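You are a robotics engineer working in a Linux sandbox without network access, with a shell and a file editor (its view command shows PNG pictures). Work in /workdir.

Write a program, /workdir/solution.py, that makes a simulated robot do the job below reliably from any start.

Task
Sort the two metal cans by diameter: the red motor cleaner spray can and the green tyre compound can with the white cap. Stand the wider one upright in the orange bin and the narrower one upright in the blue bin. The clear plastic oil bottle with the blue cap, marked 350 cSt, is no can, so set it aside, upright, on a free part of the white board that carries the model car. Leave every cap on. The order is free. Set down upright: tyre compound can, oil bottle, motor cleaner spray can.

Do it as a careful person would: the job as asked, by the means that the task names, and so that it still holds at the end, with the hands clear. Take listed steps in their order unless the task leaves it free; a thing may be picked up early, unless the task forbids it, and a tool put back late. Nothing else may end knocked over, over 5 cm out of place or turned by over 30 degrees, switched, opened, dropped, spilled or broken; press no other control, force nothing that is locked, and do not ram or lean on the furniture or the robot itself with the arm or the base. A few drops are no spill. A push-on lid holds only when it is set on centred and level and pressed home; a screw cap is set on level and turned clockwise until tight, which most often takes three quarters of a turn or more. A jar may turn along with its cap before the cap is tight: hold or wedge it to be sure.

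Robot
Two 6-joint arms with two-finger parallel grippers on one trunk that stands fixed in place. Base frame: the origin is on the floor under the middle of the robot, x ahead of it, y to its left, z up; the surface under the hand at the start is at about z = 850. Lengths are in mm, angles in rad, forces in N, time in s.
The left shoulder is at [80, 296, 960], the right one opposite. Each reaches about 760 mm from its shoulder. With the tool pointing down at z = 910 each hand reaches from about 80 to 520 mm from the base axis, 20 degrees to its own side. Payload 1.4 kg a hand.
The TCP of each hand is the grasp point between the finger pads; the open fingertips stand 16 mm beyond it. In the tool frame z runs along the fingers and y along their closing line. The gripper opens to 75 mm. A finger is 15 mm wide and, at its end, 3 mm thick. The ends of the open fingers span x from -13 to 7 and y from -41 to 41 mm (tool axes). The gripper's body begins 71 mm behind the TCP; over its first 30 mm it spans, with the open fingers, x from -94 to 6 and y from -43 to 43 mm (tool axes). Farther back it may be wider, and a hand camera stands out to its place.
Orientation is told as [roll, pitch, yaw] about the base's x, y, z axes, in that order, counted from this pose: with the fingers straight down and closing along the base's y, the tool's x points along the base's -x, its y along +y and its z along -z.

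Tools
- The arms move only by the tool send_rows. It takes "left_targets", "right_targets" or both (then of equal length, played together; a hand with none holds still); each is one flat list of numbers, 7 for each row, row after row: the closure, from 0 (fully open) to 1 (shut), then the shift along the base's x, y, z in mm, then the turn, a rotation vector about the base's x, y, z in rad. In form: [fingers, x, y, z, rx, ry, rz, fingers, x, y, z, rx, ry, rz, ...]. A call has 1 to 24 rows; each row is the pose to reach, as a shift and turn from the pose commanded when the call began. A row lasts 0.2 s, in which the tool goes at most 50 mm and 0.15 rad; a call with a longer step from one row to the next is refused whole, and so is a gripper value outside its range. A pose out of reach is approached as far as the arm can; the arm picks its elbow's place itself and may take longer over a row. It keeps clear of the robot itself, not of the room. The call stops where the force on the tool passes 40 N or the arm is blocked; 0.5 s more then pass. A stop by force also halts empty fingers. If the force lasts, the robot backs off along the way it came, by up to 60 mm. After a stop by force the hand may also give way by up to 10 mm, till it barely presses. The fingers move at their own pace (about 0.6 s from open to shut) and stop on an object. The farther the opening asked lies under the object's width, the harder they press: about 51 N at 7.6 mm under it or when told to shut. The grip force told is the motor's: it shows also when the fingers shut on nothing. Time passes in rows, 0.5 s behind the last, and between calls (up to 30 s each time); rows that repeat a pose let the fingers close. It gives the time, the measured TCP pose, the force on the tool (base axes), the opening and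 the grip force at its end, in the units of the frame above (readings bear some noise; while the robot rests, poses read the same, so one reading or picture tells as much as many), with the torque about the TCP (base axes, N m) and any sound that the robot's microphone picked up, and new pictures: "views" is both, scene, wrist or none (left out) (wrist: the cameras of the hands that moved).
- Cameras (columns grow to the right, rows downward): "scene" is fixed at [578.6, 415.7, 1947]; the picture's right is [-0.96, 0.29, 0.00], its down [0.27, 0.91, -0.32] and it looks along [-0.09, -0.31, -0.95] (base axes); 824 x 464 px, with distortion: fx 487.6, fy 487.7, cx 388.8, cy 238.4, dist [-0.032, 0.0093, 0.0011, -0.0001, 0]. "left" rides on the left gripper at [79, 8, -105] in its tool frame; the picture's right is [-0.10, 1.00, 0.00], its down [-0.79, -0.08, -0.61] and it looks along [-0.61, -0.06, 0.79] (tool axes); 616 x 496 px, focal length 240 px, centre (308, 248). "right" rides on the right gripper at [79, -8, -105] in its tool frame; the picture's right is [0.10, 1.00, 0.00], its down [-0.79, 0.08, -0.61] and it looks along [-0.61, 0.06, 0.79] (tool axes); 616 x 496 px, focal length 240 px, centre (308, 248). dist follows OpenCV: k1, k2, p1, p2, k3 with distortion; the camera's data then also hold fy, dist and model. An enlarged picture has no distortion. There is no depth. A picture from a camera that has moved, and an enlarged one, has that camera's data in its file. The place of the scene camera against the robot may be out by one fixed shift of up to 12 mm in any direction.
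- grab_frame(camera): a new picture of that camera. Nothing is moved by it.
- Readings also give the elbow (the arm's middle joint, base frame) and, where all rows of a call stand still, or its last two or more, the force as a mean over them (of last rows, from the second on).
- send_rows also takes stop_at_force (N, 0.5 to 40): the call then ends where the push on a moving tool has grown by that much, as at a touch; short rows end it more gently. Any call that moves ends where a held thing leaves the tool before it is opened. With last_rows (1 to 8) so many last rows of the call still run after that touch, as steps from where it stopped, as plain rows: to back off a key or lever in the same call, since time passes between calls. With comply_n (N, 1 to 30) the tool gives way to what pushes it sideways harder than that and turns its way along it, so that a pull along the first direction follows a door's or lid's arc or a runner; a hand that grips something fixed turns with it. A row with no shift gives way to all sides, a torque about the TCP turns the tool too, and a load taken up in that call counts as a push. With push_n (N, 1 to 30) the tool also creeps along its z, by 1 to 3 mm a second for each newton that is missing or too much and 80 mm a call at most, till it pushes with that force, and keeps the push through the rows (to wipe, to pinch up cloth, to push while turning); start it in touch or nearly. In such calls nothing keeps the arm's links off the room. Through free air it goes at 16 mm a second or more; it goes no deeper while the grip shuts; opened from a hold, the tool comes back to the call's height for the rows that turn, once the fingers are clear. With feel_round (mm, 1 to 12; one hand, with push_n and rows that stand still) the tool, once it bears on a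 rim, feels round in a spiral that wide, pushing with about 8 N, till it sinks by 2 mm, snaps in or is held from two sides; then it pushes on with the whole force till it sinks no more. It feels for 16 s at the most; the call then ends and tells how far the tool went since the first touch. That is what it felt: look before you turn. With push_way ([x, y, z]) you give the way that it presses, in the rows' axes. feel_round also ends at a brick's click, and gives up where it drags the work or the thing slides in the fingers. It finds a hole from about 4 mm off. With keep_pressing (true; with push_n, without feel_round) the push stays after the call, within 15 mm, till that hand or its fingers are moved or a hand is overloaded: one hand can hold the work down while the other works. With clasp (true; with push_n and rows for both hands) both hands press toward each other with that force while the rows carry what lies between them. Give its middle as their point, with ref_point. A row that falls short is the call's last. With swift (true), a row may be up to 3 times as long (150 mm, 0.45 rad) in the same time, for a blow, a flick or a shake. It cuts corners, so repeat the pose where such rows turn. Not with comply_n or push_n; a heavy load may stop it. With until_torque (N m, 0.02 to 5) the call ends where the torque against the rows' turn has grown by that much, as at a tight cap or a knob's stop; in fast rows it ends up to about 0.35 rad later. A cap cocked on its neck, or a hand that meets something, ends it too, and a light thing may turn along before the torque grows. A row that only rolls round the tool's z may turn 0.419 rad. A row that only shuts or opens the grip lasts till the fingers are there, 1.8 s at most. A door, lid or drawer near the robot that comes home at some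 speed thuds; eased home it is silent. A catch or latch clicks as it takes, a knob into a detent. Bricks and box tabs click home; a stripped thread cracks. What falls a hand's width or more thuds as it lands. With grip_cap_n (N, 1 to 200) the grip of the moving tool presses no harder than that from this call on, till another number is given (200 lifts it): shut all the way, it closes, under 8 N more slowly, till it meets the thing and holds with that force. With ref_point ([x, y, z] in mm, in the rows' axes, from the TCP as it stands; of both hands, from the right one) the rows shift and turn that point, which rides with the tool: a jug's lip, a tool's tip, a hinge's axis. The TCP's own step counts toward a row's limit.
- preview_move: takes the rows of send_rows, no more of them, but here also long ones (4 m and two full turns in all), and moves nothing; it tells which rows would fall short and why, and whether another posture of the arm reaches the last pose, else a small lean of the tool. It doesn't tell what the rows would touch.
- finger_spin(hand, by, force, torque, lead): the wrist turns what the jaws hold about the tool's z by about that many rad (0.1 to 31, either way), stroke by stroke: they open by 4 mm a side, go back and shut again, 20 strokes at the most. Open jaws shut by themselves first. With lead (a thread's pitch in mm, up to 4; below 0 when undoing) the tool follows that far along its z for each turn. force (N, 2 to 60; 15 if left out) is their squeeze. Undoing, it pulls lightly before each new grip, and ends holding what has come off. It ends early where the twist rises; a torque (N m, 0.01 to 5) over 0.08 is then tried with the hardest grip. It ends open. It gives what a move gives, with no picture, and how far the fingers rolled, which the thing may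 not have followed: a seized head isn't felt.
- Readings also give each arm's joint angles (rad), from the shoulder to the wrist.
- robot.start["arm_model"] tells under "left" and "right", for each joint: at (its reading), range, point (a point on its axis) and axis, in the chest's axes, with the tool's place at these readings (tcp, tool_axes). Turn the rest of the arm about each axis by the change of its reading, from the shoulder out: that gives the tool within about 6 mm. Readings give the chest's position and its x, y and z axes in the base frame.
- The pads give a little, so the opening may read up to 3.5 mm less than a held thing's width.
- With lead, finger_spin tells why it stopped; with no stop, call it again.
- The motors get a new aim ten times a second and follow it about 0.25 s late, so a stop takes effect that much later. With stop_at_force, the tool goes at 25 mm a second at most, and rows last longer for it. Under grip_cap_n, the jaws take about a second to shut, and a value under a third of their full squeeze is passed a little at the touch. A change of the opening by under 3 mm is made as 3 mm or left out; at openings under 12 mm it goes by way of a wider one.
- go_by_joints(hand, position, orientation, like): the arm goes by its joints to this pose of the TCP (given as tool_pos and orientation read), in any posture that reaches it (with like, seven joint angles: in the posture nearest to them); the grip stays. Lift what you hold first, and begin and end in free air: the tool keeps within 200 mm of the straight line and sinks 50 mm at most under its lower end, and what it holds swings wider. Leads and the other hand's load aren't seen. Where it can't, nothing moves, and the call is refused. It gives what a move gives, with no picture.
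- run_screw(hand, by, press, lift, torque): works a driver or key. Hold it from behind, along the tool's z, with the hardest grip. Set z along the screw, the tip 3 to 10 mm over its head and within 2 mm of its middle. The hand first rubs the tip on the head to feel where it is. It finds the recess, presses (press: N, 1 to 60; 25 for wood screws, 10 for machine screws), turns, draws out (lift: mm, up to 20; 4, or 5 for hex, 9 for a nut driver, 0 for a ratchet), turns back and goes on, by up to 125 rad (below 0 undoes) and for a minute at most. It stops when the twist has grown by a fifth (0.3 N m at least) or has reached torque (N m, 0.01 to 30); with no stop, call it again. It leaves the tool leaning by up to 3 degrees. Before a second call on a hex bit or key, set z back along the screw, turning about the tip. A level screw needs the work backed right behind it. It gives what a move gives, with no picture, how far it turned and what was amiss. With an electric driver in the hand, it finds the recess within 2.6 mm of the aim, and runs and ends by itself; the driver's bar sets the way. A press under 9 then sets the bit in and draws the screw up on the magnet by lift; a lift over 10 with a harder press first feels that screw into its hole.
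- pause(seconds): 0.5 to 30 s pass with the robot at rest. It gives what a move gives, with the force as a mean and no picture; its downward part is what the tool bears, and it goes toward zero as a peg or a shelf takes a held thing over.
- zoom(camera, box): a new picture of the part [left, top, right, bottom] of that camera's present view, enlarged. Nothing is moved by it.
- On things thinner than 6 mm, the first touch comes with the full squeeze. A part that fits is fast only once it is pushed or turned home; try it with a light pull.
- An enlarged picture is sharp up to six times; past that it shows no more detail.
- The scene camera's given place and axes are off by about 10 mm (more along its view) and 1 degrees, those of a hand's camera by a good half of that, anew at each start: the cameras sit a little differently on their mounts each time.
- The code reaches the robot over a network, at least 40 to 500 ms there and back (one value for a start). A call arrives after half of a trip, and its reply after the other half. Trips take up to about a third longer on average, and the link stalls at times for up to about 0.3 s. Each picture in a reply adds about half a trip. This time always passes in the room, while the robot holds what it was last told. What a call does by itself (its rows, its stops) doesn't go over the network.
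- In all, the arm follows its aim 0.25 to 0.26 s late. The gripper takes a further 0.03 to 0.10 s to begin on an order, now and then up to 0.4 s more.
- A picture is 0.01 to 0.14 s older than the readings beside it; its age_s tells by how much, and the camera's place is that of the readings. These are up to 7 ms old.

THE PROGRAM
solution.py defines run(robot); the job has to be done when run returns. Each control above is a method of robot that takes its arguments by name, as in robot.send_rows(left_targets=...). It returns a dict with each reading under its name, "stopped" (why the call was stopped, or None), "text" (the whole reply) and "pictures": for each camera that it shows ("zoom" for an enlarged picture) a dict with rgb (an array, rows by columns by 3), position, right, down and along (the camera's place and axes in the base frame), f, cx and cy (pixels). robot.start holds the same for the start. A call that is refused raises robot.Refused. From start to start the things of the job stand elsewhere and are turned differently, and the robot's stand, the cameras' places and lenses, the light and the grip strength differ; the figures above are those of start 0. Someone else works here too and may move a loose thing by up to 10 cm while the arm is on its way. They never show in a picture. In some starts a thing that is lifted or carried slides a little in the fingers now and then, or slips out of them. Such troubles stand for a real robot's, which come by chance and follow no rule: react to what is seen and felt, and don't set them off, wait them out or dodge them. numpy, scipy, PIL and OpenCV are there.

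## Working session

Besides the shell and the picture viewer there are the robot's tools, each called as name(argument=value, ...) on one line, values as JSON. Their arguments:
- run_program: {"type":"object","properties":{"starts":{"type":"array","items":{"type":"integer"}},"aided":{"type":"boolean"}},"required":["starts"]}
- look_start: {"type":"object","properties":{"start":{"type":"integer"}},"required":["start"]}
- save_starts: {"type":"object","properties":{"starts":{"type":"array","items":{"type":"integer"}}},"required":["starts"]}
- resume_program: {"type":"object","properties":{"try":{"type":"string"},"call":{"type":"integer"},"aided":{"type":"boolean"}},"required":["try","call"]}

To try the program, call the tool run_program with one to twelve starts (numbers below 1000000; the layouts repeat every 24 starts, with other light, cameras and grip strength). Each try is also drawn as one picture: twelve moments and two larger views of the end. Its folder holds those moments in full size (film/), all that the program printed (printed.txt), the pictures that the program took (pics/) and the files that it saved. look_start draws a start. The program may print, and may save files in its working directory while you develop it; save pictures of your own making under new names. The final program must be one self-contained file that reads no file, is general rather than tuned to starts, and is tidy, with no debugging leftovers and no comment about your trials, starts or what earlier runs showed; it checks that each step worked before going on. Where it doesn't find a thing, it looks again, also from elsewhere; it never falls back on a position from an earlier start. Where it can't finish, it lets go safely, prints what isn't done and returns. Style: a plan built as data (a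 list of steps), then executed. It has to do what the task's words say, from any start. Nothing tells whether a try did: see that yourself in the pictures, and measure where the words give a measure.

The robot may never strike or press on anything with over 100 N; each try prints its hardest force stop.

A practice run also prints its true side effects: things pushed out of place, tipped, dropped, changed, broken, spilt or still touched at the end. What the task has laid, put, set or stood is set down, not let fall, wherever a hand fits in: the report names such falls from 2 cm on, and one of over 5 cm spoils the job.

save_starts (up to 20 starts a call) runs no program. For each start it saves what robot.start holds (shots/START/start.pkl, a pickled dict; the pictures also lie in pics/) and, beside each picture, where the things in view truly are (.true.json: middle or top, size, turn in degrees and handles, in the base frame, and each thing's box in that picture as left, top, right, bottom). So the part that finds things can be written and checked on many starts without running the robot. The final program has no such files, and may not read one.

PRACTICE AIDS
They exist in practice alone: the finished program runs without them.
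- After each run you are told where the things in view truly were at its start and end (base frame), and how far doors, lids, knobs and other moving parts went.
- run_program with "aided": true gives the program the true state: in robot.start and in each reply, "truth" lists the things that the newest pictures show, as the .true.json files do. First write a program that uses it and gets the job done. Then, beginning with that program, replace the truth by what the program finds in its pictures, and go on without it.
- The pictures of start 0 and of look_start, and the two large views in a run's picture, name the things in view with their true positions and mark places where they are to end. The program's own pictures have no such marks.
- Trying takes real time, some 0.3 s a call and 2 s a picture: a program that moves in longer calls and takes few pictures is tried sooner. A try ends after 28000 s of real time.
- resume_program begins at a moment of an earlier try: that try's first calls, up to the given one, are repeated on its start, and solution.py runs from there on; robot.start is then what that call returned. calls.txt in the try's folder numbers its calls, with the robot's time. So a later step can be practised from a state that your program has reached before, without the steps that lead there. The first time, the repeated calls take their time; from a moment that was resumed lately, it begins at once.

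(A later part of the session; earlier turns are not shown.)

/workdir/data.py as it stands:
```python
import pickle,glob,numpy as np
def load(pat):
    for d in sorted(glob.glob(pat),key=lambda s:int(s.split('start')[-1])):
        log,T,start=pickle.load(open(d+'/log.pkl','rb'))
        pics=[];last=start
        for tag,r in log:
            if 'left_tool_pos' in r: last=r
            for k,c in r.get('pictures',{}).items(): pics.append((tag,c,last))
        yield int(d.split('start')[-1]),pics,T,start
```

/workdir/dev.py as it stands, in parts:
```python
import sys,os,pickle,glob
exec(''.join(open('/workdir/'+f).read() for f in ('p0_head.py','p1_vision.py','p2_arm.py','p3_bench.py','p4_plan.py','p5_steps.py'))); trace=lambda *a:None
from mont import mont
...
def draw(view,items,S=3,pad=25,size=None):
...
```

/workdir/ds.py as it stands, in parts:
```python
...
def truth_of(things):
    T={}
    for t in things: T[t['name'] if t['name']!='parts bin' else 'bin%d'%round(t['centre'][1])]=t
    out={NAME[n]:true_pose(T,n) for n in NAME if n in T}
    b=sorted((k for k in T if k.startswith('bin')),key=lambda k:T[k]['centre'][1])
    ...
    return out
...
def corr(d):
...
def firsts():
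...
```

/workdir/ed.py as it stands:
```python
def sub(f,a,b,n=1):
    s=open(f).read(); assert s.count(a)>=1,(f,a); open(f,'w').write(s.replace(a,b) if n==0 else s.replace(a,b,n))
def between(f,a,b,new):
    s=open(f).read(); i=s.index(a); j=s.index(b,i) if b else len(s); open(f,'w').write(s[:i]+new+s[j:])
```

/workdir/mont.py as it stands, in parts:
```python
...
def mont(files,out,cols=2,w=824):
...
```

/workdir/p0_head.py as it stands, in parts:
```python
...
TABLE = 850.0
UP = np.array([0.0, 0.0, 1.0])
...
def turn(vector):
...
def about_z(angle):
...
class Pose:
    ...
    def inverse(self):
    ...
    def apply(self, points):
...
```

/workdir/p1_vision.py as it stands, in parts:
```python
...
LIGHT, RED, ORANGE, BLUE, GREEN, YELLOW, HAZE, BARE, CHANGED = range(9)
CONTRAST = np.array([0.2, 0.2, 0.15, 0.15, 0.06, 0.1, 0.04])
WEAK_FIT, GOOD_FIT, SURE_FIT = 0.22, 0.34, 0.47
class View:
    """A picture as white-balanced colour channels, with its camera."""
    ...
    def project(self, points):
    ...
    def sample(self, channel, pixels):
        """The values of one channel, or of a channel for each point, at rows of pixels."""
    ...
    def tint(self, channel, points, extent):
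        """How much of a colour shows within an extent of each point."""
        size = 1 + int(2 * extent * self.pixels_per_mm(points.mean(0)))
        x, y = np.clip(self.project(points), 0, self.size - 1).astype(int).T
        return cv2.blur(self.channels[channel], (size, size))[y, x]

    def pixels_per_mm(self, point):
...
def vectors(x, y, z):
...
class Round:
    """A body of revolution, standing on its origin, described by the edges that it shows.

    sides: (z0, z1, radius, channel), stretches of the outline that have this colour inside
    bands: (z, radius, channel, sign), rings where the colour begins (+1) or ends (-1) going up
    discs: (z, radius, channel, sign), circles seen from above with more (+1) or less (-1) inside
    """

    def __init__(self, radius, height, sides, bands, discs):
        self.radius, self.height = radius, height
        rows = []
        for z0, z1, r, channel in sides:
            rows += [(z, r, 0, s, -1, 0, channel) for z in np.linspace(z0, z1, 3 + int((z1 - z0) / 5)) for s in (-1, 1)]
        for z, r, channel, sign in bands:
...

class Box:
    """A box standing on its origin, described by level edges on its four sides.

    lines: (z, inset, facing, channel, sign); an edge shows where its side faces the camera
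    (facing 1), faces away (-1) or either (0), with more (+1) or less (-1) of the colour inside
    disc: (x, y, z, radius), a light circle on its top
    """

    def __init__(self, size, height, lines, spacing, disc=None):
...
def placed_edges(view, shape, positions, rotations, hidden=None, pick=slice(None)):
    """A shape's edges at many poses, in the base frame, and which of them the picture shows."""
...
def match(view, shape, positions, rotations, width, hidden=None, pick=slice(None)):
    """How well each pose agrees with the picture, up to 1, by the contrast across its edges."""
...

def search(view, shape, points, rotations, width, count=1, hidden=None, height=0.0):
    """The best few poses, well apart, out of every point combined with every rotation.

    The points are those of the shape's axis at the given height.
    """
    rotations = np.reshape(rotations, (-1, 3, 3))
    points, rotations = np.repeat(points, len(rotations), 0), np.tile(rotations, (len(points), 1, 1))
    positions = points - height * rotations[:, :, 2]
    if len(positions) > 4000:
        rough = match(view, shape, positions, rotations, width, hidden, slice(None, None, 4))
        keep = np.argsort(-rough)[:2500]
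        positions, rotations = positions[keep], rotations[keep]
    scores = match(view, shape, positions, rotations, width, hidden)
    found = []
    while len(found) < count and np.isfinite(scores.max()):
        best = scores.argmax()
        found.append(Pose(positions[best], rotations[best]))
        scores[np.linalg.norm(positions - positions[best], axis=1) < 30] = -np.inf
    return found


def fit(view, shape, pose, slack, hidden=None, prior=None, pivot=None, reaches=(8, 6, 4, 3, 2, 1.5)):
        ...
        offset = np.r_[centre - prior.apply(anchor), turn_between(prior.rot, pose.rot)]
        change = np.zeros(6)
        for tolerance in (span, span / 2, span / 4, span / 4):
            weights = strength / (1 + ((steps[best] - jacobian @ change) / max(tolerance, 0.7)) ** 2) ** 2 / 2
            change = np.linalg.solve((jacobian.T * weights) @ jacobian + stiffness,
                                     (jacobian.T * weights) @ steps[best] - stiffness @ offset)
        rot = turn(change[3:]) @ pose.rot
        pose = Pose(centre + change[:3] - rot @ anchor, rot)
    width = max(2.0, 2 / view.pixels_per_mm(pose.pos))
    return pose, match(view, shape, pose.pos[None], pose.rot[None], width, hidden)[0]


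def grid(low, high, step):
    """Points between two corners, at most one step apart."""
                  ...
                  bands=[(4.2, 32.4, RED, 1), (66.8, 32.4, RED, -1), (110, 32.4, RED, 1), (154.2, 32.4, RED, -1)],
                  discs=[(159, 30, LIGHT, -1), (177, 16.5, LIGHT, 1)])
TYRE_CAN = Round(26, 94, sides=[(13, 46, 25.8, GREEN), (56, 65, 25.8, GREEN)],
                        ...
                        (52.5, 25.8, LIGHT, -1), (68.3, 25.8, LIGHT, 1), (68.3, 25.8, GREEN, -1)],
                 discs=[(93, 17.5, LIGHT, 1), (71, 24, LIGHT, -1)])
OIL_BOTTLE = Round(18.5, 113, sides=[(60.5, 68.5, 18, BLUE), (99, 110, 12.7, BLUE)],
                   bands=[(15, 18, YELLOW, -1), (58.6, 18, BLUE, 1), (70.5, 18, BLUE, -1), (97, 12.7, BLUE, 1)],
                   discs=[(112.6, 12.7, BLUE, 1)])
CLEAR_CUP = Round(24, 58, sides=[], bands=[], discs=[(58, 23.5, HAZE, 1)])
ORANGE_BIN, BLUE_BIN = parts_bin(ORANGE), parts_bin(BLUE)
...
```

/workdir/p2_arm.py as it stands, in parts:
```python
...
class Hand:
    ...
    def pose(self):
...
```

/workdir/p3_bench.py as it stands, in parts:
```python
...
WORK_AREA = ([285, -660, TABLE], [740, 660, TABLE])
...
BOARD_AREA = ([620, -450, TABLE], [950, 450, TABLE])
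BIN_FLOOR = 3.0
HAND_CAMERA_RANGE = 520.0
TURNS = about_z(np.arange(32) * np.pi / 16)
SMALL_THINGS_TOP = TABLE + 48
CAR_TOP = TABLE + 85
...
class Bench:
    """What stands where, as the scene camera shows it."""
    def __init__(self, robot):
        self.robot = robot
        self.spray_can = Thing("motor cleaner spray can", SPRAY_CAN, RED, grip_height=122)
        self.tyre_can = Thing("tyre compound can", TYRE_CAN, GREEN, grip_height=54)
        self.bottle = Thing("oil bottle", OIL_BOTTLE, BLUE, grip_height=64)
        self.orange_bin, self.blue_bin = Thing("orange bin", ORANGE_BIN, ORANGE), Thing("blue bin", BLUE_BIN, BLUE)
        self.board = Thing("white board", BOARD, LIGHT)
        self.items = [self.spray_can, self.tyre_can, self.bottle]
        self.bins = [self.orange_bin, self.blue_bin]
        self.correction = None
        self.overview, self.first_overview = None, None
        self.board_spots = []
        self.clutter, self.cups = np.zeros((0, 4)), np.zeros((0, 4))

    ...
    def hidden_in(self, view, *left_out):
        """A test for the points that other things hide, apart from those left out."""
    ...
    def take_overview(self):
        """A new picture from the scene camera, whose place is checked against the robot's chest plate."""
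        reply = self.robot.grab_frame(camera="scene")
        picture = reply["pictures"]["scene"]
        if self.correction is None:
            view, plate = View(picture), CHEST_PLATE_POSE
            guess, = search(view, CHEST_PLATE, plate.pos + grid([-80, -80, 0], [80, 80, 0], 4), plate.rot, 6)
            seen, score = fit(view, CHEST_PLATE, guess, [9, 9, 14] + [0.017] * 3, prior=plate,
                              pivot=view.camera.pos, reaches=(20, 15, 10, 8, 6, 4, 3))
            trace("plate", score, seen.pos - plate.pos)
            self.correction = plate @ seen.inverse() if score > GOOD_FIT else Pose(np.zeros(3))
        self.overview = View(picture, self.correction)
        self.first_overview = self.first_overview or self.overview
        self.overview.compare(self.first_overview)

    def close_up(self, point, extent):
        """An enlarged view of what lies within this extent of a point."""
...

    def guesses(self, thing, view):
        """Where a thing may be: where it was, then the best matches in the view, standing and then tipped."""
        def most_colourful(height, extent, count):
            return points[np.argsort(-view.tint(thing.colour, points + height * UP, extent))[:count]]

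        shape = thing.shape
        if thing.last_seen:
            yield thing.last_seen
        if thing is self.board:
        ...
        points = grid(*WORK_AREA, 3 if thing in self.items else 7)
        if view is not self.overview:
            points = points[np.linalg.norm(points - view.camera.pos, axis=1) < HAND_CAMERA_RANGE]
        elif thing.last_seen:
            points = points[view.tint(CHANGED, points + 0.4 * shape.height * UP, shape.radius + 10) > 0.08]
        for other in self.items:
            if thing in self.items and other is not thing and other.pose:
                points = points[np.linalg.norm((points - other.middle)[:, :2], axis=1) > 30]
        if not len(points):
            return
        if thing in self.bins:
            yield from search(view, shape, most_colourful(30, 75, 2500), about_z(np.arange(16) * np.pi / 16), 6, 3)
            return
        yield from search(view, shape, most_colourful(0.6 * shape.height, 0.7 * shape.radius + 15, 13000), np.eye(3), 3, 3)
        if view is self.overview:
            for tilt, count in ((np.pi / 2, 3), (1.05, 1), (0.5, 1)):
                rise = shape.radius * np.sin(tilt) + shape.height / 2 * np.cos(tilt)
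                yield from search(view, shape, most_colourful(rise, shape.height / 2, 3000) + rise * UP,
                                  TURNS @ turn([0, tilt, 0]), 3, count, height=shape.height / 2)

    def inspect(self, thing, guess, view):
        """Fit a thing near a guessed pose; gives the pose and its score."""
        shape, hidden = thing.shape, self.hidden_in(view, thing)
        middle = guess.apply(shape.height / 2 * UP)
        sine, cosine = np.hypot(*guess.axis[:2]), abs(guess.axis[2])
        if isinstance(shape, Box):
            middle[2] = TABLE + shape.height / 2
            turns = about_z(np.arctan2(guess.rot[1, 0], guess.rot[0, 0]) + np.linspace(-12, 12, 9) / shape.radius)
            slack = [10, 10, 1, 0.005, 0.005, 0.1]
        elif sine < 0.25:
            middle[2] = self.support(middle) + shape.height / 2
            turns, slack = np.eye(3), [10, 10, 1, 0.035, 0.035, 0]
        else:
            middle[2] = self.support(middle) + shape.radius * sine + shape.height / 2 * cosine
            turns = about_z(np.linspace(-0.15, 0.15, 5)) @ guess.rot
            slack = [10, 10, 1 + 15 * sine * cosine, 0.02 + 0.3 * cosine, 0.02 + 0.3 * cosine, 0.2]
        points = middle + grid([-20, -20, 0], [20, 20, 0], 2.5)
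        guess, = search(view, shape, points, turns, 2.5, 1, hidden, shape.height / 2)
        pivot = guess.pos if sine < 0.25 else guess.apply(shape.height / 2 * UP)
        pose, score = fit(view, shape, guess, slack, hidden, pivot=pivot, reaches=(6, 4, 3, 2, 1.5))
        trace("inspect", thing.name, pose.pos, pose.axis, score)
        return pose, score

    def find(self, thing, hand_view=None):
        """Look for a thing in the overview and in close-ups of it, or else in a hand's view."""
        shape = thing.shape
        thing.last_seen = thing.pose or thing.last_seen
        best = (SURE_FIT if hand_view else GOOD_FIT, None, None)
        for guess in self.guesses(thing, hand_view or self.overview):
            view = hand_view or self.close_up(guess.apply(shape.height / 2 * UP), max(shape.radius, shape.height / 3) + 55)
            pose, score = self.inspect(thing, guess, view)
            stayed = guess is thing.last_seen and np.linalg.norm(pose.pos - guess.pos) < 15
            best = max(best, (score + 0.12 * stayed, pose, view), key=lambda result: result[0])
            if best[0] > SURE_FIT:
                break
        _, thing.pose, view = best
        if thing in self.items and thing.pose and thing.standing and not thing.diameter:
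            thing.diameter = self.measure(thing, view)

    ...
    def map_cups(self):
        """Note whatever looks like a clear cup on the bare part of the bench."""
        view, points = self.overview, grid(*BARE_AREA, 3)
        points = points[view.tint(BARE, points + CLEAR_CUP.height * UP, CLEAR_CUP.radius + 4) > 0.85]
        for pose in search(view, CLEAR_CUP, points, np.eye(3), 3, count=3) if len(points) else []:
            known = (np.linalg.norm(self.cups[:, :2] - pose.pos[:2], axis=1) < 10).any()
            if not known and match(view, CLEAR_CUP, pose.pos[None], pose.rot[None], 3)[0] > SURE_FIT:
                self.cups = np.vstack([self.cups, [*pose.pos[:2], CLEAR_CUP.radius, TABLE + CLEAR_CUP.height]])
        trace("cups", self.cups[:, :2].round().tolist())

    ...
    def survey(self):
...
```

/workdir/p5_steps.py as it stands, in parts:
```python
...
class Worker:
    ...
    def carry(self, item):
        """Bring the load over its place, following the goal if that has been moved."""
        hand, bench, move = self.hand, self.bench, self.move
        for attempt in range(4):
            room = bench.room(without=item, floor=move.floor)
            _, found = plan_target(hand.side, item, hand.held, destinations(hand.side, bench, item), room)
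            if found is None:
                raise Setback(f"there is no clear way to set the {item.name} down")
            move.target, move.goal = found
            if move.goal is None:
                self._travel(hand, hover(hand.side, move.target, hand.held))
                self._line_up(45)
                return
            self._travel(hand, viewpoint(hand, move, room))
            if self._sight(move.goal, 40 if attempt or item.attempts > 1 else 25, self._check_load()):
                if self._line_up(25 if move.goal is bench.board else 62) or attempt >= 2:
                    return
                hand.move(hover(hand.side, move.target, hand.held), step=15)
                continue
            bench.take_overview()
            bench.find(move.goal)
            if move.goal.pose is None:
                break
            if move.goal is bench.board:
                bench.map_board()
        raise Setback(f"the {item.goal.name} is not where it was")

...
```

View /workdir/v/a.png

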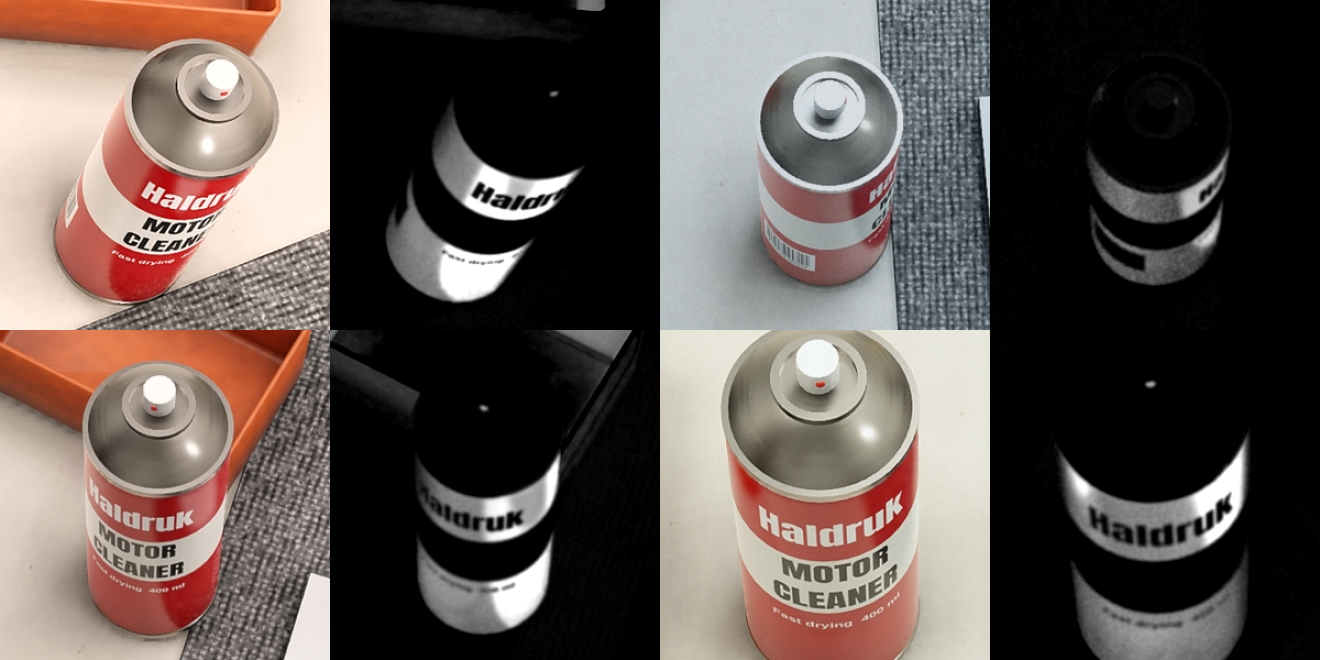

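```bash
cd /workdir && cat > mkds.py <<'E'
from ds import *
rows=[]
for d in sorted(glob.glob('runs/01[2-9]_start*')+glob.glob('runs/0[2-9]*_start*')):
    if not os.path.exists(d+'/truth.jsonl'): continue
    TT=[json.loads(l) for l in open(d+'/truth.jsonl')]
    if not TT: continue
    c=corr(d); done=set(); cur={}
    for k,things in TT:
        f=d+'/pics/%03d_zoom.json'%k
        T=truth_of(things); cur={**cur,**T}
        if not os.path.exists(f): continue
        cam=json.load(open(f)); R=np.column_stack([cam[x] for x in ('right','down','along')])
        for n,p in cur.items():
            if n=='board': continue
            h={'spray_can':193,'tyre_can':94,'bottle':113}.get(n,50)
            q=R.T@(c.inverse().apply(p.apply(h/2*UP))-cam['position']); uv=q[:2]/q[2]*cam['f']+[cam['cx'],cam['cy']]
            sz=np.array(cv2.imread(f[:-5]+'.png').shape[1::-1]) if 'sz' not in cam else 0
            if np.linalg.norm(uv-sz/2)/cam['f']*q[2]<25:
                inside=tuple(m for m in cur if m!=n and m!='board' and np.linalg.norm((cur[m].pos-p.pos)[:2])<35)
                key=(n,tuple(np.round(p.pos/30)),inside)
                if key not in done:
                    done.add(key); rows.append((d,f,n,bool(inside) or p.pos[2]>860,{m:(x.pos,x.rot) for m,x in cur.items()}))
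pickle.dump(rows,open('zooms.pkl','wb')); print(len(rows))
E
python3 mkds.py
cat > t14.py <<'E'
from ds import *
import dev
def bench(names=None,verbose=False):
    res={}
    for d,f,n,placed,cur in pickle.load(open('zooms.pkl','rb')):
        if names and n not in names: continue
        z=dev.View(pic(f),corr(d)); B=dev.Bench(None)
        for m,x in cur.items(): getattr(B,m).pose=Pose(*x)
        th=getattr(B,n); p,sc=B.inspect(th,th.pose,z)
        res.setdefault((n,placed),[]).append((sc,np.linalg.norm((p.pos-th.pose.pos)[:2]),d,f))
    for k in sorted(res):
        a=np.array([r[:2] for r in res[k]]); print('%-11s %d n=%2d'%(*k,len(a)),' '.join('%.2f'%x for x in np.sort(a[:,0])[:7]),'| med %.2f err max %.0f'%(np.median(a[:,0]),a[:,1].max()), min(res[k])[3] if verbose else '')
if __name__=='__main__':
    bench(verbose=True)
    dev.CONTRAST[RED]=0.1; dev.CONTRAST[ORANGE]=0.1; dev.CONTRAST[GREEN]=0.04; dev.CONTRAST[BLUE]=0.1; dev.CONTRAST[LIGHT]=0.15
    bench()
E
python3 t14.py
```

```text
64
blue_bin    0 n= 8 0.58 0.61 0.62 0.64 0.65 0.67 0.69 | med 0.64 err max 7 runs/012_start14/pics/026_zoom.json
blue_bin    1 n= 3 0.47 0.52 0.63 | med 0.52 err max 8 runs/012_start17/pics/143_zoom.json
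bottle      0 n= 8 0.63 0.70 0.72 0.74 0.77 0.78 0.78 | med 0.76 err max 7 runs/012_start17/pics/017_zoom.json
bottle      1 n= 6 0.44 0.61 0.67 0.74 0.77 0.77 | med 0.71 err max 8 runs/012_start14/pics/124_zoom.json
orange_bin  0 n= 8 0.61 0.61 0.63 0.63 0.63 0.63 0.65 | med 0.63 err max 8 runs/012_start13/pics/026_zoom.json
orange_bin  1 n= 8 0.38 0.42 0.44 0.45 0.48 0.48 0.49 | med 0.47 err max 8 runs/012_start1/pics/067_zoom.json
spray_can   0 n= 9 0.48 0.55 0.55 0.74 0.77 0.79 0.80 | med 0.77 err max 11 runs/012_start17/pics/014_zoom.json
spray_can   1 n= 8 0.27 0.33 0.41 0.45 0.55 0.76 0.79 | med 0.50 err max 9 runs/012_start17/pics/082_zoom.json
tyre_can    0 n= 3 0.41 0.52 0.56 | med 0.52 err max 10 runs/012_start14/pics/016_zoom.json
tyre_can    1 n= 3 0.02 0.03 0.06 | med 0.03 err max 23 runs/012_start9/pics/093_zoom.json
blue_bin    0 n= 8 0.62 0.65 0.67 0.69 0.71 0.74 0.75 | med 0.70 err max 7 
blue_bin    1 n= 3 0.51 0.56 0.70 | med 0.56 err max 8 
bottle      0 n= 8 0.67 0.73 0.76 0.79 0.79 0.79 0.79 | med 0.79 err max 8 
bottle      1 n= 6 0.47 0.66 0.72 0.78 0.79 0.79 | med 0.75 err max 8 
orange_bin  0 n= 8 0.66 0.67 0.67 0.70 0.70 0.71 0.71 | med 0.70 err max 8 
orange_bin  1 n= 8 0.43 0.47 0.48 0.51 0.52 0.52 0.59 | med 0.51 err max 8 
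spray_can   0 n= 9 0.56 0.66 0.66 0.77 0.80 0.81 0.81 | med 0.80 err max 11 
spray_can   1 n= 8 0.29 0.38 0.42 0.51 0.61 0.80 0.82 | med 0.56 err max 9 
tyre_can    0 n= 3 0.39 0.55 0.58 | med 0.55 err max 11 
tyre_can    1 n= 3 0.03 0.04 0.07 | med 0.04 err max 24 
```

```bash
cd /workdir && for s in 9 14 17; do grep 'inspect tyre' runs/012_start$s/trace.txt | cut -c1-90 | tail -n 12 | uniq | head -12; echo; done; python3 - <<'E'
import pickle
for d,f,n,pl,cur in pickle.load(open('/workdir/zooms.pkl','rb')):
    if n=='tyre_can' and pl: print(f,cur[n][0],cur[n][1][:,2],cur['blue_bin'][0])
E
python3 mont.py v/a.png 2 700 runs/012_start9/pics/093_zoom.png runs/012_start17/pics/082_zoom.png
```

```text
inspect tyre compound can [616.85  73.36 849.96] [ 0.03 -0.06  1.  ] 0.05
inspect tyre compound can [595.46  35.99 850.01] [ 0.03 -0.05  1.  ] 0.07
inspect tyre compound can [ 534.78 -281.76  850.19] [-0.07 -0.    1.  ] 0.52
inspect tyre compound can [ 534.7  -281.74  850.21] [-0.07 -0.    1.  ] 0.52
inspect tyre compound can [ 378.12 -379.25  853.22] [-0. -0.  1.] 0.52
inspect tyre compound can [ 378.17 -379.34  853.21] [-0. -0.  1.] 0.52

inspect tyre compound can [ 739.71 -391.51  864.38] [-0.27 -0.49  0.83] 0.28
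inspect tyre compound can [531.87  15.4  850.1 ] [-0.04 -0.    1.  ] 0.37
inspect tyre compound can [531.92  15.66 850.11] [-0.04 -0.01  1.  ] 0.34
inspect tyre compound can [363.6  460.45 852.99] [-0.  0.  1.] 0.09
inspect tyre compound can [369.4  513.77 849.99] [-0.01  0.    1.  ] 0.12
inspect tyre compound can [482.25 536.81 850.  ] [0. 0. 1.] 0.1
inspect tyre compound can [541.5  525.64 876.05] [-0.88 -0.47 -0.  ] 0.25
inspect tyre compound can [521.81 560.27 876.05] [-0.88 -0.47 -0.  ] 0.15
inspect tyre compound can [483.54 401.15 875.71] [-0.46  0.89  0.01] 0.15
inspect tyre compound can [422.44 499.62 886.18] [0.85 0.45 0.26] 0.22
inspect tyre compound can [479.27 575.94 862.65] [-0.42 -0.24  0.87] 0.03
inspect tyre compound can [422.54 -84.87 853.19] [ 0. -0.  1.] 0.49

inspect tyre compound can [520.17 -77.56 850.  ] [-0.    0.01  1.  ] 0.49
inspect tyre compound can [519.86 -77.04 850.01] [0.   0.01 1.  ] 0.56
inspect tyre compound can [519.97 -77.47 850.  ] [0.   0.01 1.  ] 0.5
inspect tyre compound can [520.12 -77.44 850.01] [-0.    0.01  1.  ] 0.48
inspect tyre compound can [ 337.11 -162.32  853.14] [0.01 0.   1.  ] 0.52
inspect tyre compound can [ 337.09 -162.34  853.14] [0.01 0.   1.  ] 0.52

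runs/012_start14/pics/126_zoom.json [416.92200842 -73.         911.17123859] [-0.08715574 -0.          0.9961947 ] [415. -76. 850.]
runs/012_start17/pics/143_zoom.json [ 342. -166.  854.] [ 0. -0.  1.] [ 341. -170.  850.]
runs/012_start9/pics/093_zoom.json [ 374. -378.  854.] [ 0. -0.  1.] [ 372. -381.  850.]
```

View /workdir/v/a.png

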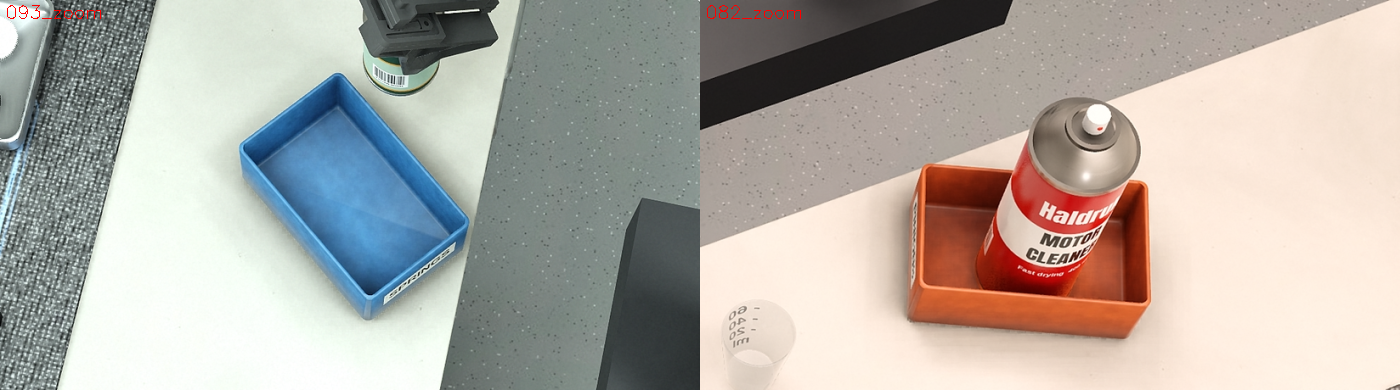

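```bash
cd /workdir && tail -3 runs/012_start9/calls.txt | cut -c1-150; ls runs/012_start9/pics | tail -2; tail -1 runs/012_start9/truth.jsonl | cut -c1-30; head -14 runs/012_start9/calls.txt | tail -7| cut -c1-100; grep -n 'sight.*bin\|sight.*white' runs/012_start*/trace.txt | sed 's/runs.012_//; s/.trace.txt:[0-9]*:sight//' | awk '{for(i=1;i<=NF;i++){if($i=="off")o=$(i+1); if($i=="score")sc=$(i+1)}; if(o>12||sc<0.3) print}' | cut -c1-130
```

```text
128 167.1 s zoom
129 168.0 s zoom
130 169.0 s zoom
152_zoom.json
152_zoom.png
[130, [{"name": "tyre compound
8 13.3 s grab_frame
9 13.7 s grab_frame
10 14.6 s zoom
11 15.0 s zoom
12 15.6 s zoom
13 16.2 s zoom
14 16.4 s zoom
start1 12 orange bin off 1 [-0.5  0.8  1. ] [-0.1  0.  -0. ] score 0.26 err [15.9 -6.2  6.2] [0.2 5.7 0.4]
start13 19 orange bin off 3 [-1.2  2.9  2.5] [0.2 0.  0.4] score 0.18 err [ 5.8 -2.5  3.8] [0.7 3.3 3.1]
start13 23 orange bin off 5 [-2.1  5.   3.3] [0.5 0.1 0.2] score 0.2 err [ 6.  -2.5  4.1] [0.7 3.3 2.9]
start13 27 orange bin off 2 [1.4 0.6 6.3] [-0.2 -0.3  0.6] score 0.19 err [ 5.9 -0.7  2.5] [0.9 3.2 2.9]
start13 29 orange bin off 1 [0.6 0.7 7.1] [-0.2 -0.   0.2] score 0.19 err [ 6.6 -0.4  2.9] [0.7 2.8 2.6]
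start14 8 orange bin off 13 [ 6.4 10.9 -4.9] [ 1.2 -1.   0.6] score 0.66 err [-7.2 -7.8 -8.4] [ 0.8 -0.1  0.5]
start15 8 white boar off 18 [17.1  4.8 10. ] [-0.4 -3.   0.9] score 0.81 err [ 7.8  3.4 -7.1] [0.6 1.5 0.4]
start17 5 orange bin off 45 [45.  -8.4  9.2] [ 0.3 -1.9 -3.1] score -0.16 err [ 8.8  1.3 -1.6] [-0.9  1.9 -3. ]
start17 6 blue bin off 20 [21.   5.8 12.5] [ 1.8 -3.2 -3.5] score 0.67 err [ 6.9 -5.3  2.4] [ 0.4  3.2 -4. ]
start17 28 blue bin off 35 [  6.7 -34.3 -17.7] [-5.3 -1.2 -0.2] score 0.48 err [-10.6   5.1  12.2] [-2.1  3.6 -2.4]
start17 30 blue bin off 33 [  7.  -32.8 -17.9] [-5.1 -1.1 -0.1] score 0.48 err [-10.2   4.8  11.3] [-1.8  3.8 -2.3]
start9 25 blue bin off 31 [12.7 28.5  9. ] [ 4.7 -1.7 -0.9] score 0.64 err [  5.6 -11.5 -13.4] [3.6 0.2 0.1]
start9 27 blue bin off 31 [12.8 28.6  9. ] [ 4.7 -1.7 -0.8] score 0.64 err [  5.7 -11.6 -13.4] [3.6 0.2 0.2]
start9 40 white boar off 16 [ 11.3 -14.8  -1.9] [-2.9 -2.  -0.5] score 0.82 err [ -6.7   4.8 -17.3] [ 0.6 -5.   2.7]
```

```bash
cd /workdir && python3 - <<'E'
from ed import *
sub('mkds.py',"    c=corr(d); done","    ks=[int(l.split()[0]) for l in open(d+'/calls.txt') if l.split()[-1]=='zoom']; FS=dict(zip(ks,sorted(glob.glob(d+'/pics/*_zoom.json'),key=lambda f:int(f.split('/')[-1].split('_')[0]))))\n    c=corr(d); done")
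sub('mkds.py',"f=d+'/pics/%03d_zoom.json'%k","f=FS.get(k,'none')")
E
python3 mkds.py; python3 t14.py
```

```text
65
blue_bin    0 n= 8 0.58 0.61 0.62 0.64 0.65 0.67 0.69 | med 0.64 err max 7 runs/012_start14/pics/026_zoom.json
blue_bin    1 n= 3 0.50 0.59 0.65 | med 0.59 err max 7 runs/012_start14/pics/164_zoom.json
bottle      0 n= 8 0.63 0.70 0.72 0.74 0.77 0.78 0.78 | med 0.76 err max 7 runs/012_start17/pics/017_zoom.json
bottle      1 n= 8 0.44 0.55 0.58 0.61 0.67 0.74 0.77 | med 0.64 err max 8 runs/012_start14/pics/124_zoom.json
orange_bin  0 n= 8 0.61 0.61 0.63 0.63 0.63 0.63 0.65 | med 0.63 err max 8 runs/012_start13/pics/026_zoom.json
orange_bin  1 n= 8 0.38 0.42 0.44 0.45 0.48 0.48 0.49 | med 0.47 err max 8 runs/012_start1/pics/067_zoom.json
spray_can   0 n= 8 0.48 0.55 0.74 0.77 0.79 0.80 0.82 | med 0.78 err max 9 runs/012_start17/pics/014_zoom.json
spray_can   1 n= 8 0.27 0.33 0.41 0.45 0.55 0.76 0.79 | med 0.50 err max 9 runs/012_start17/pics/082_zoom.json
tyre_can    0 n= 3 0.41 0.52 0.56 | med 0.52 err max 10 runs/012_start14/pics/016_zoom.json
tyre_can    1 n= 3 0.49 0.52 0.53 | med 0.52 err max 6 runs/012_start14/pics/164_zoom.json
blue_bin    0 n= 8 0.62 0.65 0.67 0.69 0.71 0.74 0.75 | med 0.70 err max 7 
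blue_bin    1 n= 3 0.52 0.64 0.71 | med 0.64 err max 7 
bottle      0 n= 8 0.67 0.73 0.76 0.79 0.79 0.79 0.79 | med 0.79 err max 8 
bottle      1 n= 8 0.47 0.59 0.61 0.66 0.72 0.78 0.79 | med 0.69 err max 8 
orange_bin  0 n= 8 0.66 0.67 0.67 0.70 0.70 0.71 0.71 | med 0.70 err max 8 
orange_bin  1 n= 8 0.43 0.47 0.48 0.51 0.52 0.52 0.59 | med 0.51 err max 8 
spray_can   0 n= 8 0.56 0.66 0.77 0.80 0.81 0.81 0.84 | med 0.81 err max 9 
spray_can   1 n= 8 0.29 0.38 0.42 0.51 0.61 0.80 0.82 | med 0.56 err max 9 
tyre_can    0 n= 3 0.39 0.55 0.58 | med 0.55 err max 11 
tyre_can    1 n= 3 0.53 0.56 0.58 | med 0.56 err max 6 
```

```bash
cd /workdir && cat > t15.py <<'E'
from ds import *
import dev
dev.CONTRAST[:]=[0.15,0.1,0.1,0.1,0.04,0.1,0.04]
ims=[]
for d,f,n,placed,cur in pickle.load(open('zooms.pkl','rb')):
    if 'bin' in n: continue
    z=dev.View(pic(f),corr(d)); B=dev.Bench(None)
    for m,x in cur.items(): getattr(B,m).pose=Pose(*x)
    th=getattr(B,n); p,sc=B.inspect(th,th.pose,z); sh=th.shape
    if sc>0.6: continue
    P,N,_,seen=(x[0] for x in placed_edges(z,sh,p.pos[None],p.rot[None],B.hidden_in(z,th))); ch=sh.channel
    a=np.tanh((z.sample(ch,z.project(P+2*N)[None])-z.sample(ch,z.project(P-2*N)[None]))[0]/CONTRAST[ch])
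    R=sh.rows; out={}
    for i in np.flatnonzero(seen):
        k='s%d'%(R[i,0]>{'spray_can':100,'tyre_can':50,'bottle':80}[n]) if abs(R[i,3])==1 else ('d' if R[i,2]>0 else 'b')+'%d'%R[i,0]+'LROBGY'[ch[i]]
        out.setdefault(k,[]).append(a[i])
    print(d[-2:],n[:4],'%.2f'%sc,' '.join('%s:%d:%.1f'%(k,len(x),np.mean(x)) for k,x in out.items()))
    if sc<0.5 or n=='tyre_can': ims.append(draw(z,[(sh,p)],S=2,pad=20))
mont(ims,'v/a.png',5,300)
E
python3 t15.py
```

```text
t1 spra 0.51 s0:26:0.2 s1:20:-0.3 b4R:9:0.7 b66R:9:0.9 b110R:9:0.9 b154R:9:0.8 d159L:24:0.9 d177L:24:0.8
14 tyre 0.39 s0:18:0.1 s1:8:-0.0 b9Y:9:-0.1 b49Y:9:0.5 b52L:9:0.7 b68L:9:0.9 b68G:9:0.5 d93L:24:0.9 d71L:24:0.2
14 bott 0.47 s0:8:-0.0 s1:10:1.0 b15Y:9:0.0 b58B:9:0.8 b70B:9:0.7 b97B:9:0.7 d112B:24:0.4
14 tyre 0.53 s0:18:0.6 s1:8:0.0 b7L:9:0.8 b9Y:9:0.3 b49Y:9:0.6 b52L:9:0.9 b68L:9:1.0 b68G:9:0.8 d93L:24:0.7 d71L:24:0.1
15 spra 0.38 s0:26:0.5 s1:20:0.4 b4R:9:0.4 b66R:9:1.0 b110R:9:1.0 b154R:9:1.0 d159L:24:0.3 d177L:24:-0.1
16 spra 0.42 s0:18:-0.3 s1:20:-0.5 b66R:9:0.9 b110R:9:0.9 b154R:9:0.6 d159L:24:1.0 d177L:24:0.9
17 spra 0.56 s0:26:0.4 s1:20:0.4 b4R:9:0.9 b66R:9:0.9 b110R:9:0.9 b154R:9:0.9 d159L:24:0.7 d177L:24:0.3
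17 tyre 0.58 d93L:24:0.9 d71L:24:0.5
17 spra 0.29 s0:26:0.5 s1:20:0.2 b4R:5:0.4 b66R:9:1.0 b110R:9:1.0 b154R:9:1.0 d159L:24:-0.1 d177L:24:-0.2
17 tyre 0.58 s0:18:0.7 s1:8:0.0 b7L:9:0.8 b9Y:9:0.3 b49Y:9:0.7 b52L:9:0.9 b68L:9:1.0 b68G:9:0.7 d93L:24:0.9 d71L:24:0.2
17 bott 0.59 s0:8:-0.4 s1:10:1.0 b15Y:9:0.1 b58B:9:0.8 b70B:9:0.9 b97B:9:0.4 d112B:24:1.0
t9 tyre 0.55 s0:18:0.4 s1:8:-0.2 b7L:9:1.0 b9Y:9:0.7 b49Y:9:0.7 b52L:9:0.8 b68L:9:0.9 b68G:9:0.8 d93L:24:0.9 d71L:24:0.2
t9 tyre 0.56 s0:18:0.8 s1:8:0.0 b7L:9:0.8 b9Y:9:0.2 b49Y:9:0.7 b52L:9:1.0 b68L:9:1.0 b68G:9:0.8 d93L:24:0.8 d71L:24:0.1
```

View /workdir/v/a.png

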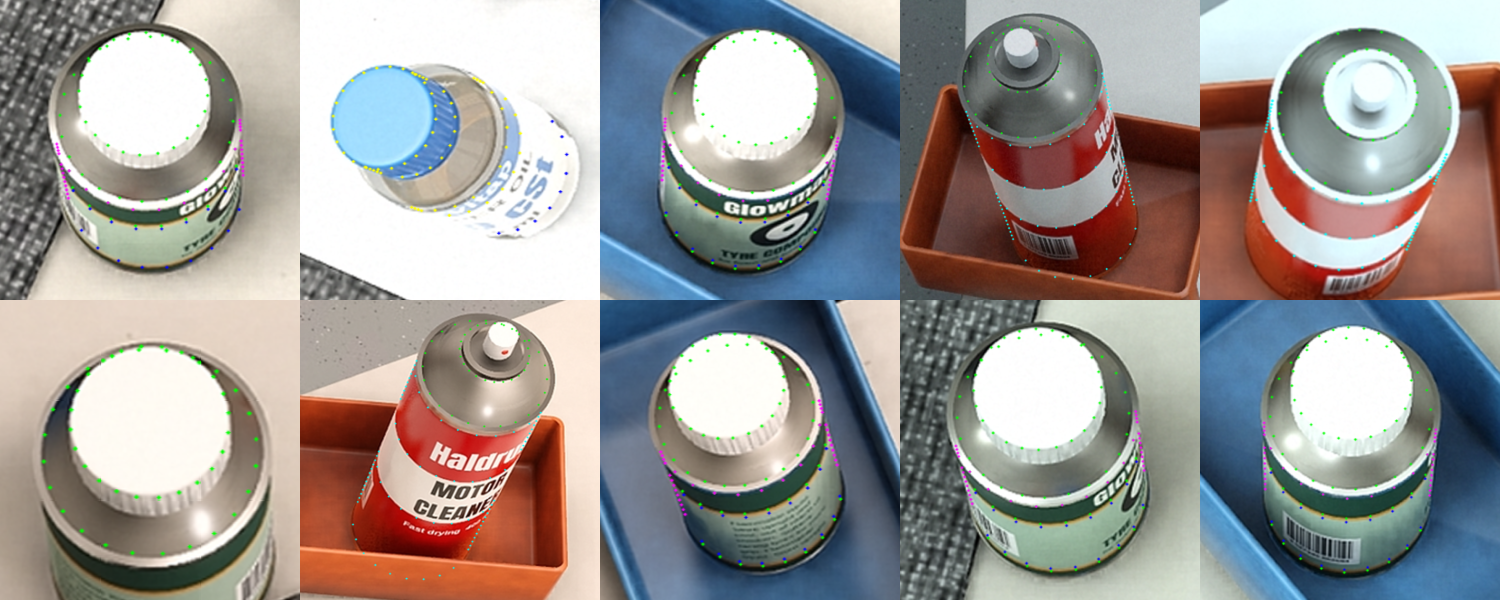

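```bash
cd /workdir && python3 - <<'E'
from ed import *
sub('p1_vision.py','CONTRAST = np.array([0.2, 0.2, 0.15, 0.15, 0.06, 0.1, 0.04])','CONTRAST = np.array([0.17, 0.12, 0.11, 0.12, 0.05, 0.1, 0.04])')
between('p1_vision.py','    discs: (z, radius, channel, sign), circles','class Box:','''    discs: (z, radius, channel, sign, slant), circles with more (+1) or less (-1) of the colour
    inside, which show while the view slants from the axis by less than this
    """

    def __init__(self, radius, height, sides, bands, discs):
        self.radius, self.height = radius, height
        rows = []
        for z0, z1, r, channel in sides:
            rows += [(z, r, 0, s, -1, 0, 0.3, np.pi, channel)
                     for z in np.linspace(z0, z1, 3 + int((z1 - z0) / 8)) for s in (-1, 1)]
        for z, r, channel, sign in bands:
            rows += [(z, r, 0, s, 0, sign, 0.3, np.pi, channel) for s in np.linspace(-0.75, 0.75, 13)]
        for z, r, channel, sign, slant in discs:
            rows += [(z, r, a, 0, -sign, 0, 0, slant, channel) for a in np.linspace(0, 6, 23)]
        self.rows = np.array(rows, np.float32)
        self.channel = self.rows[:, -1].astype(int)

    def edges(self, eyes, pick=slice(None)):
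        """Points, directions toward more colour, tangents and visibility, seen from each eye."""
        z, r, fixed, share, outward, upward, least, most, _ = self.rows[pick].T
        away = np.hypot(eyes[:, :1], eyes[:, 1:2]) + 1e-3
        angle = np.arctan2(eyes[:, 1:2], eyes[:, :1]) + fixed + share * np.arccos(np.minimum(r / away, 1))
        cos, sin = np.cos(angle), np.sin(angle)
        side, slant = np.abs(share) == 1, np.arctan2(away, eyes[:, 2:] - z)
        return (vectors(r * cos, r * sin, z), vectors(outward * cos, outward * sin, upward),
                vectors(-sin * ~side, cos * ~side, side), (slant >= least) & (slant < most))


''')
sub('p1_vision.py','discs=[(159, 30, LIGHT, -1), (177, 16.5, LIGHT, 1)]','discs=[(159, 30, LIGHT, -1, 0.45), (177, 16.5, LIGHT, 1, 0.42)]')
sub('p1_vision.py','discs=[(93, 17.5, LIGHT, 1), (71, 24, LIGHT, -1)]','discs=[(93, 17.5, LIGHT, 1, 0.7), (71, 24, LIGHT, -1, 0.33)]')
sub('p1_vision.py','discs=[(112.6, 12.7, BLUE, 1)]','discs=[(112.6, 12.7, BLUE, 1, 0.7)]')
sub('p1_vision.py','discs=[(58, 23.5, HAZE, 1)]','discs=[(58, 23.5, HAZE, 1, 0.8)]')
sub('p1_vision.py','''def search(view,''','''def rate(view, shape, pose, width, hidden=None):
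    return match(view, shape, pose.pos[None], pose.rot[None], width, hidden)[0]


def search(view,''')
sub('p1_vision.py','''    width = max(2.0, 2 / view.pixels_per_mm(pose.pos))
    return pose, match(view, shape, pose.pos[None], pose.rot[None], width, hidden)[0]''','''    return pose, rate(view, shape, pose, max(2.0, 2 / view.pixels_per_mm(pose.pos)), hidden)''')
sub('p3_bench.py','match(view, CLEAR_CUP, pose.pos[None], pose.rot[None], 3)[0]','rate(view, CLEAR_CUP, pose, 3)')
between('p3_bench.py','    def guesses(','    def inspect(','''    def patches(self, points):
        """The points in groups, each with an enlarged view of its part of the bench."""
        corner = np.array(WORK_AREA[0]) - 1
        cells = (points - corner) // PATCH
        for cell in map(tuple, np.unique(cells, axis=0)):
            if cell not in self.patch_views:
                self.patch_views[cell] = self.close_up(corner + np.add(cell, [0.5, 0.5, 0.3]) * PATCH, PATCH)
            yield self.patch_views[cell], points[(cells == cell).all(1)]

    def guesses(self, thing, hand_view):
        """Where a thing may be: where it was, then the best matches, standing and then tipped.

        Once it has been seen, the scene camera looks for it only where the bench has changed.
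        """
        def best(count, turns, rise):
            found = [(rate(view, shape, pose, 2.5), pose) for view, part in patches
                     for pose in search(view, shape, part + rise * UP, turns, 2.5, 2, height=shape.height / 2)]
            return [pose for _, pose in sorted(found, key=lambda result: -result[0])[:count]]

        shape, view = thing.shape, hand_view or self.overview
        if thing.last_seen:
            yield thing.last_seen
        if thing is self.board:
            yield from search(view, shape, grid(*BOARD_AREA, 12), about_z(np.linspace(-0.3, 0.3, 11)), 10, count=2)
            return
        points = grid(*WORK_AREA, 3 if thing in self.items else 7)
        if hand_view:
            points = points[np.linalg.norm(points - view.camera.pos, axis=1) < HAND_CAMERA_RANGE]
        elif thing.last_seen:
            points = points[view.tint(CHANGED, points + 0.4 * shape.height * UP, shape.radius + 5) > 0.12]
        if thing in self.bins:
            points = points[view.tint(thing.colour, points + 30 * UP, 50) > 0.03]
            yield from search(view, shape, points, TURNS[:16], 6, 3)
            return
        for other in self.items:
            if other is not thing and other.pose:
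                points = points[np.linalg.norm((points - other.middle)[:, :2], axis=1) > 30]
        patches = [(view, points)] if hand_view else list(self.patches(points))
        yield from best(5, np.eye(3), shape.height / 2)
        if thing.last_seen and not hand_view:
            for tilt, count in ((np.pi / 2, 3), (1.05, 1), (0.5, 1)):
                yield from best(count, TURNS @ turn([0, tilt, 0]), shape.radius * np.sin(tilt) + shape.height / 2 * np.cos(tilt))

''')
sub('p3_bench.py','self.guesses(thing, hand_view or self.overview)','self.guesses(thing, hand_view)')
sub('p3_bench.py','''        self.overview, self.first_overview = None, None
''','''        self.overview, self.first_overview, self.patch_views = None, None, {}
''')
sub('p3_bench.py','''        self.overview = View(picture, self.correction)
''','''        self.overview, self.patch_views = View(picture, self.correction), {}
''')
sub('p3_bench.py','HAND_CAMERA_RANGE = 520.0\n','HAND_CAMERA_RANGE = 520.0\nPATCH = 230.0\n')
sub('p1_vision.py','''    rotations = np.reshape(rotations, (-1, 3, 3))
    points,''','''    if not len(points):
        return []
    rotations = np.reshape(rotations, (-1, 3, 3))
    points,''')
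sub('p1_vision.py','''        size = 1 + int(2 * extent * self.pixels_per_mm(points.mean(0)))
''','''        size = 1 + int(2 * extent * self.pixels_per_mm(np.array([450.0, 0.0, TABLE])))
''')
sub('p3_bench.py',' count=3) if len(points) else []:',' count=3):')
sub('p5_steps.py','40 if attempt or item.attempts > 1 else 25','55 if attempt else 25')
sub('t14.py','''    dev.CONTRAST[RED]=0.1; dev.CONTRAST[ORANGE]=0.1; dev.CONTRAST[GREEN]=0.04; dev.CONTRAST[BLUE]=0.1; dev.CONTRAST[LIGHT]=0.15
    bench()
''','')
E
python3 t14.py
cat > t16.py <<'E'
from ds import *
import time
class Fake:
    def __init__(s,d,scene,zooms): s.scene,s.zooms=pic(scene),zooms
    def grab_frame(s,camera): return {'pictures':{'scene':s.scene}}
    def zoom(s,camera,box):
        c=s.scene; w,h=box[2]-box[0],box[3]-box[1]; k=min(824/w,464/h); mid=np.array([(box[0]+box[2])/2,(box[1]+box[3])/2])
        v=View(c); ray=cv2.undistortPoints(mid[None,None],np.array([[c['f'],0,c['cx']],[0,c['fy'],c['cy']],[0,0,1]]),np.array(c['dist']))[0,0]
        if k>3:
            for f in s.zooms:
                z=json.load(open(f)); R=np.column_stack([z[x] for x in ('right','down','along')]); q=R.T@v.camera.rot@np.r_[ray,1]
                if np.linalg.norm(q[:2]/q[2]*z['f']+[z['cx']-412,z['cy']-232])<60 and z['f']>2.5*c['f']: return {'pictures':{'zoom':pic(f)}}
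        f=c['f']*k; cx,cy=412-ray[0]*f,232-ray[1]*f
        X,Y=np.meshgrid(np.arange(824)+.5,np.arange(464)+.5); P=v.camera.apply(np.stack([(X-cx)/f,(Y-cy)/f,0*X+1],-1)*1000); uv=v.project(P).astype(np.float32)
        z={x:c[x] for x in ('position','right','down','along')}; z.update(f=f,cx=cx,cy=cy,rgb=cv2.remap(np.ascontiguousarray(c['rgb']),uv[...,0],uv[...,1],cv2.INTER_CUBIC,borderMode=cv2.BORDER_REPLICATE))
        return {'pictures':{'zoom':z}}
if __name__=='__main__':
  for s,d,v,T in list(firsts())[:9]:
    B=Bench(Fake(d,sorted(glob.glob(d+'/pics/*_scene.json'))[1],sorted(glob.glob(d+'/pics/*_zoom.json'))[:25])); t=time.time(); B.survey()
    print(s,'%.1fs'%(time.time()-t),{n:(round(np.linalg.norm((getattr(B,n).pose.pos-T[n].pos)[:2])) if getattr(B,n).pose else None) for n in T})
E
python3 t16.py
```

```text
blue_bin    0 n= 8 0.61 0.63 0.65 0.67 0.69 0.71 0.73 | med 0.68 err max 7 runs/012_start14/pics/026_zoom.json
blue_bin    1 n= 3 0.51 0.62 0.69 | med 0.62 err max 7 runs/012_start14/pics/164_zoom.json
bottle      0 n= 8 0.63 0.65 0.70 0.74 0.75 0.75 0.75 | med 0.75 err max 7 runs/012_start17/pics/017_zoom.json
bottle      1 n= 8 0.44 0.46 0.54 0.57 0.59 0.73 0.75 | med 0.58 err max 6 runs/012_start12/pics/119_zoom.json
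orange_bin  0 n= 8 0.65 0.65 0.65 0.68 0.68 0.68 0.69 | med 0.68 err max 8 runs/012_start13/pics/026_zoom.json
orange_bin  1 n= 8 0.42 0.47 0.47 0.50 0.51 0.51 0.57 | med 0.50 err max 8 runs/012_start1/pics/067_zoom.json
spray_can   0 n= 8 0.65 0.67 0.76 0.77 0.80 0.80 0.83 | med 0.79 err max 9 runs/012_start17/pics/014_zoom.json
spray_can   1 n= 8 0.59 0.60 0.60 0.60 0.61 0.78 0.80 | med 0.61 err max 9 runs/012_start1/pics/064_zoom.json
tyre_can    0 n= 3 0.48 0.51 0.66 | med 0.51 err max 10 runs/012_start17/pics/015_zoom.json
tyre_can    1 n= 3 0.62 0.65 0.65 | med 0.65 err max 6 runs/012_start14/pics/164_zoom.json
9 11.8s {'spray_can': 7, 'tyre_can': 5, 'bottle': 6, 'blue_bin': 5, 'orange_bin': 5, 'board': 6}
17 13.3s {'spray_can': 157, 'tyre_can': 10, 'bottle': 5, 'blue_bin': 5, 'orange_bin': 5, 'board': None}
16 10.9s {'spray_can': 5, 'tyre_can': 7, 'bottle': 3, 'blue_bin': 2, 'orange_bin': 2, 'board': 3}
15 14.2s {'spray_can': 268, 'tyre_can': None, 'bottle': 6, 'blue_bin': 7, 'orange_bin': 4, 'board': None}
14 15.2s {'spray_can': 8, 'tyre_can': 4, 'bottle': 7, 'blue_bin': 6, 'orange_bin': 5, 'board': 6}
13 14.8s {'spray_can': 2, 'tyre_can': 9, 'bottle': 3, 'blue_bin': 3, 'orange_bin': 2, 'board': None}
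12 15.2s {'spray_can': 9, 'tyre_can': 9, 'bottle': 7, 'blue_bin': 7, 'orange_bin': 8, 'board': 7}
1 13.3s {'spray_can': 7, 'tyre_can': None, 'bottle': 6, 'blue_bin': 6, 'orange_bin': 6, 'board': 4}
7 11.4s {'spray_can': 2, 'tyre_can': 7, 'bottle': 5, 'blue_bin': 2, 'orange_bin': 4, 'board': None}
```

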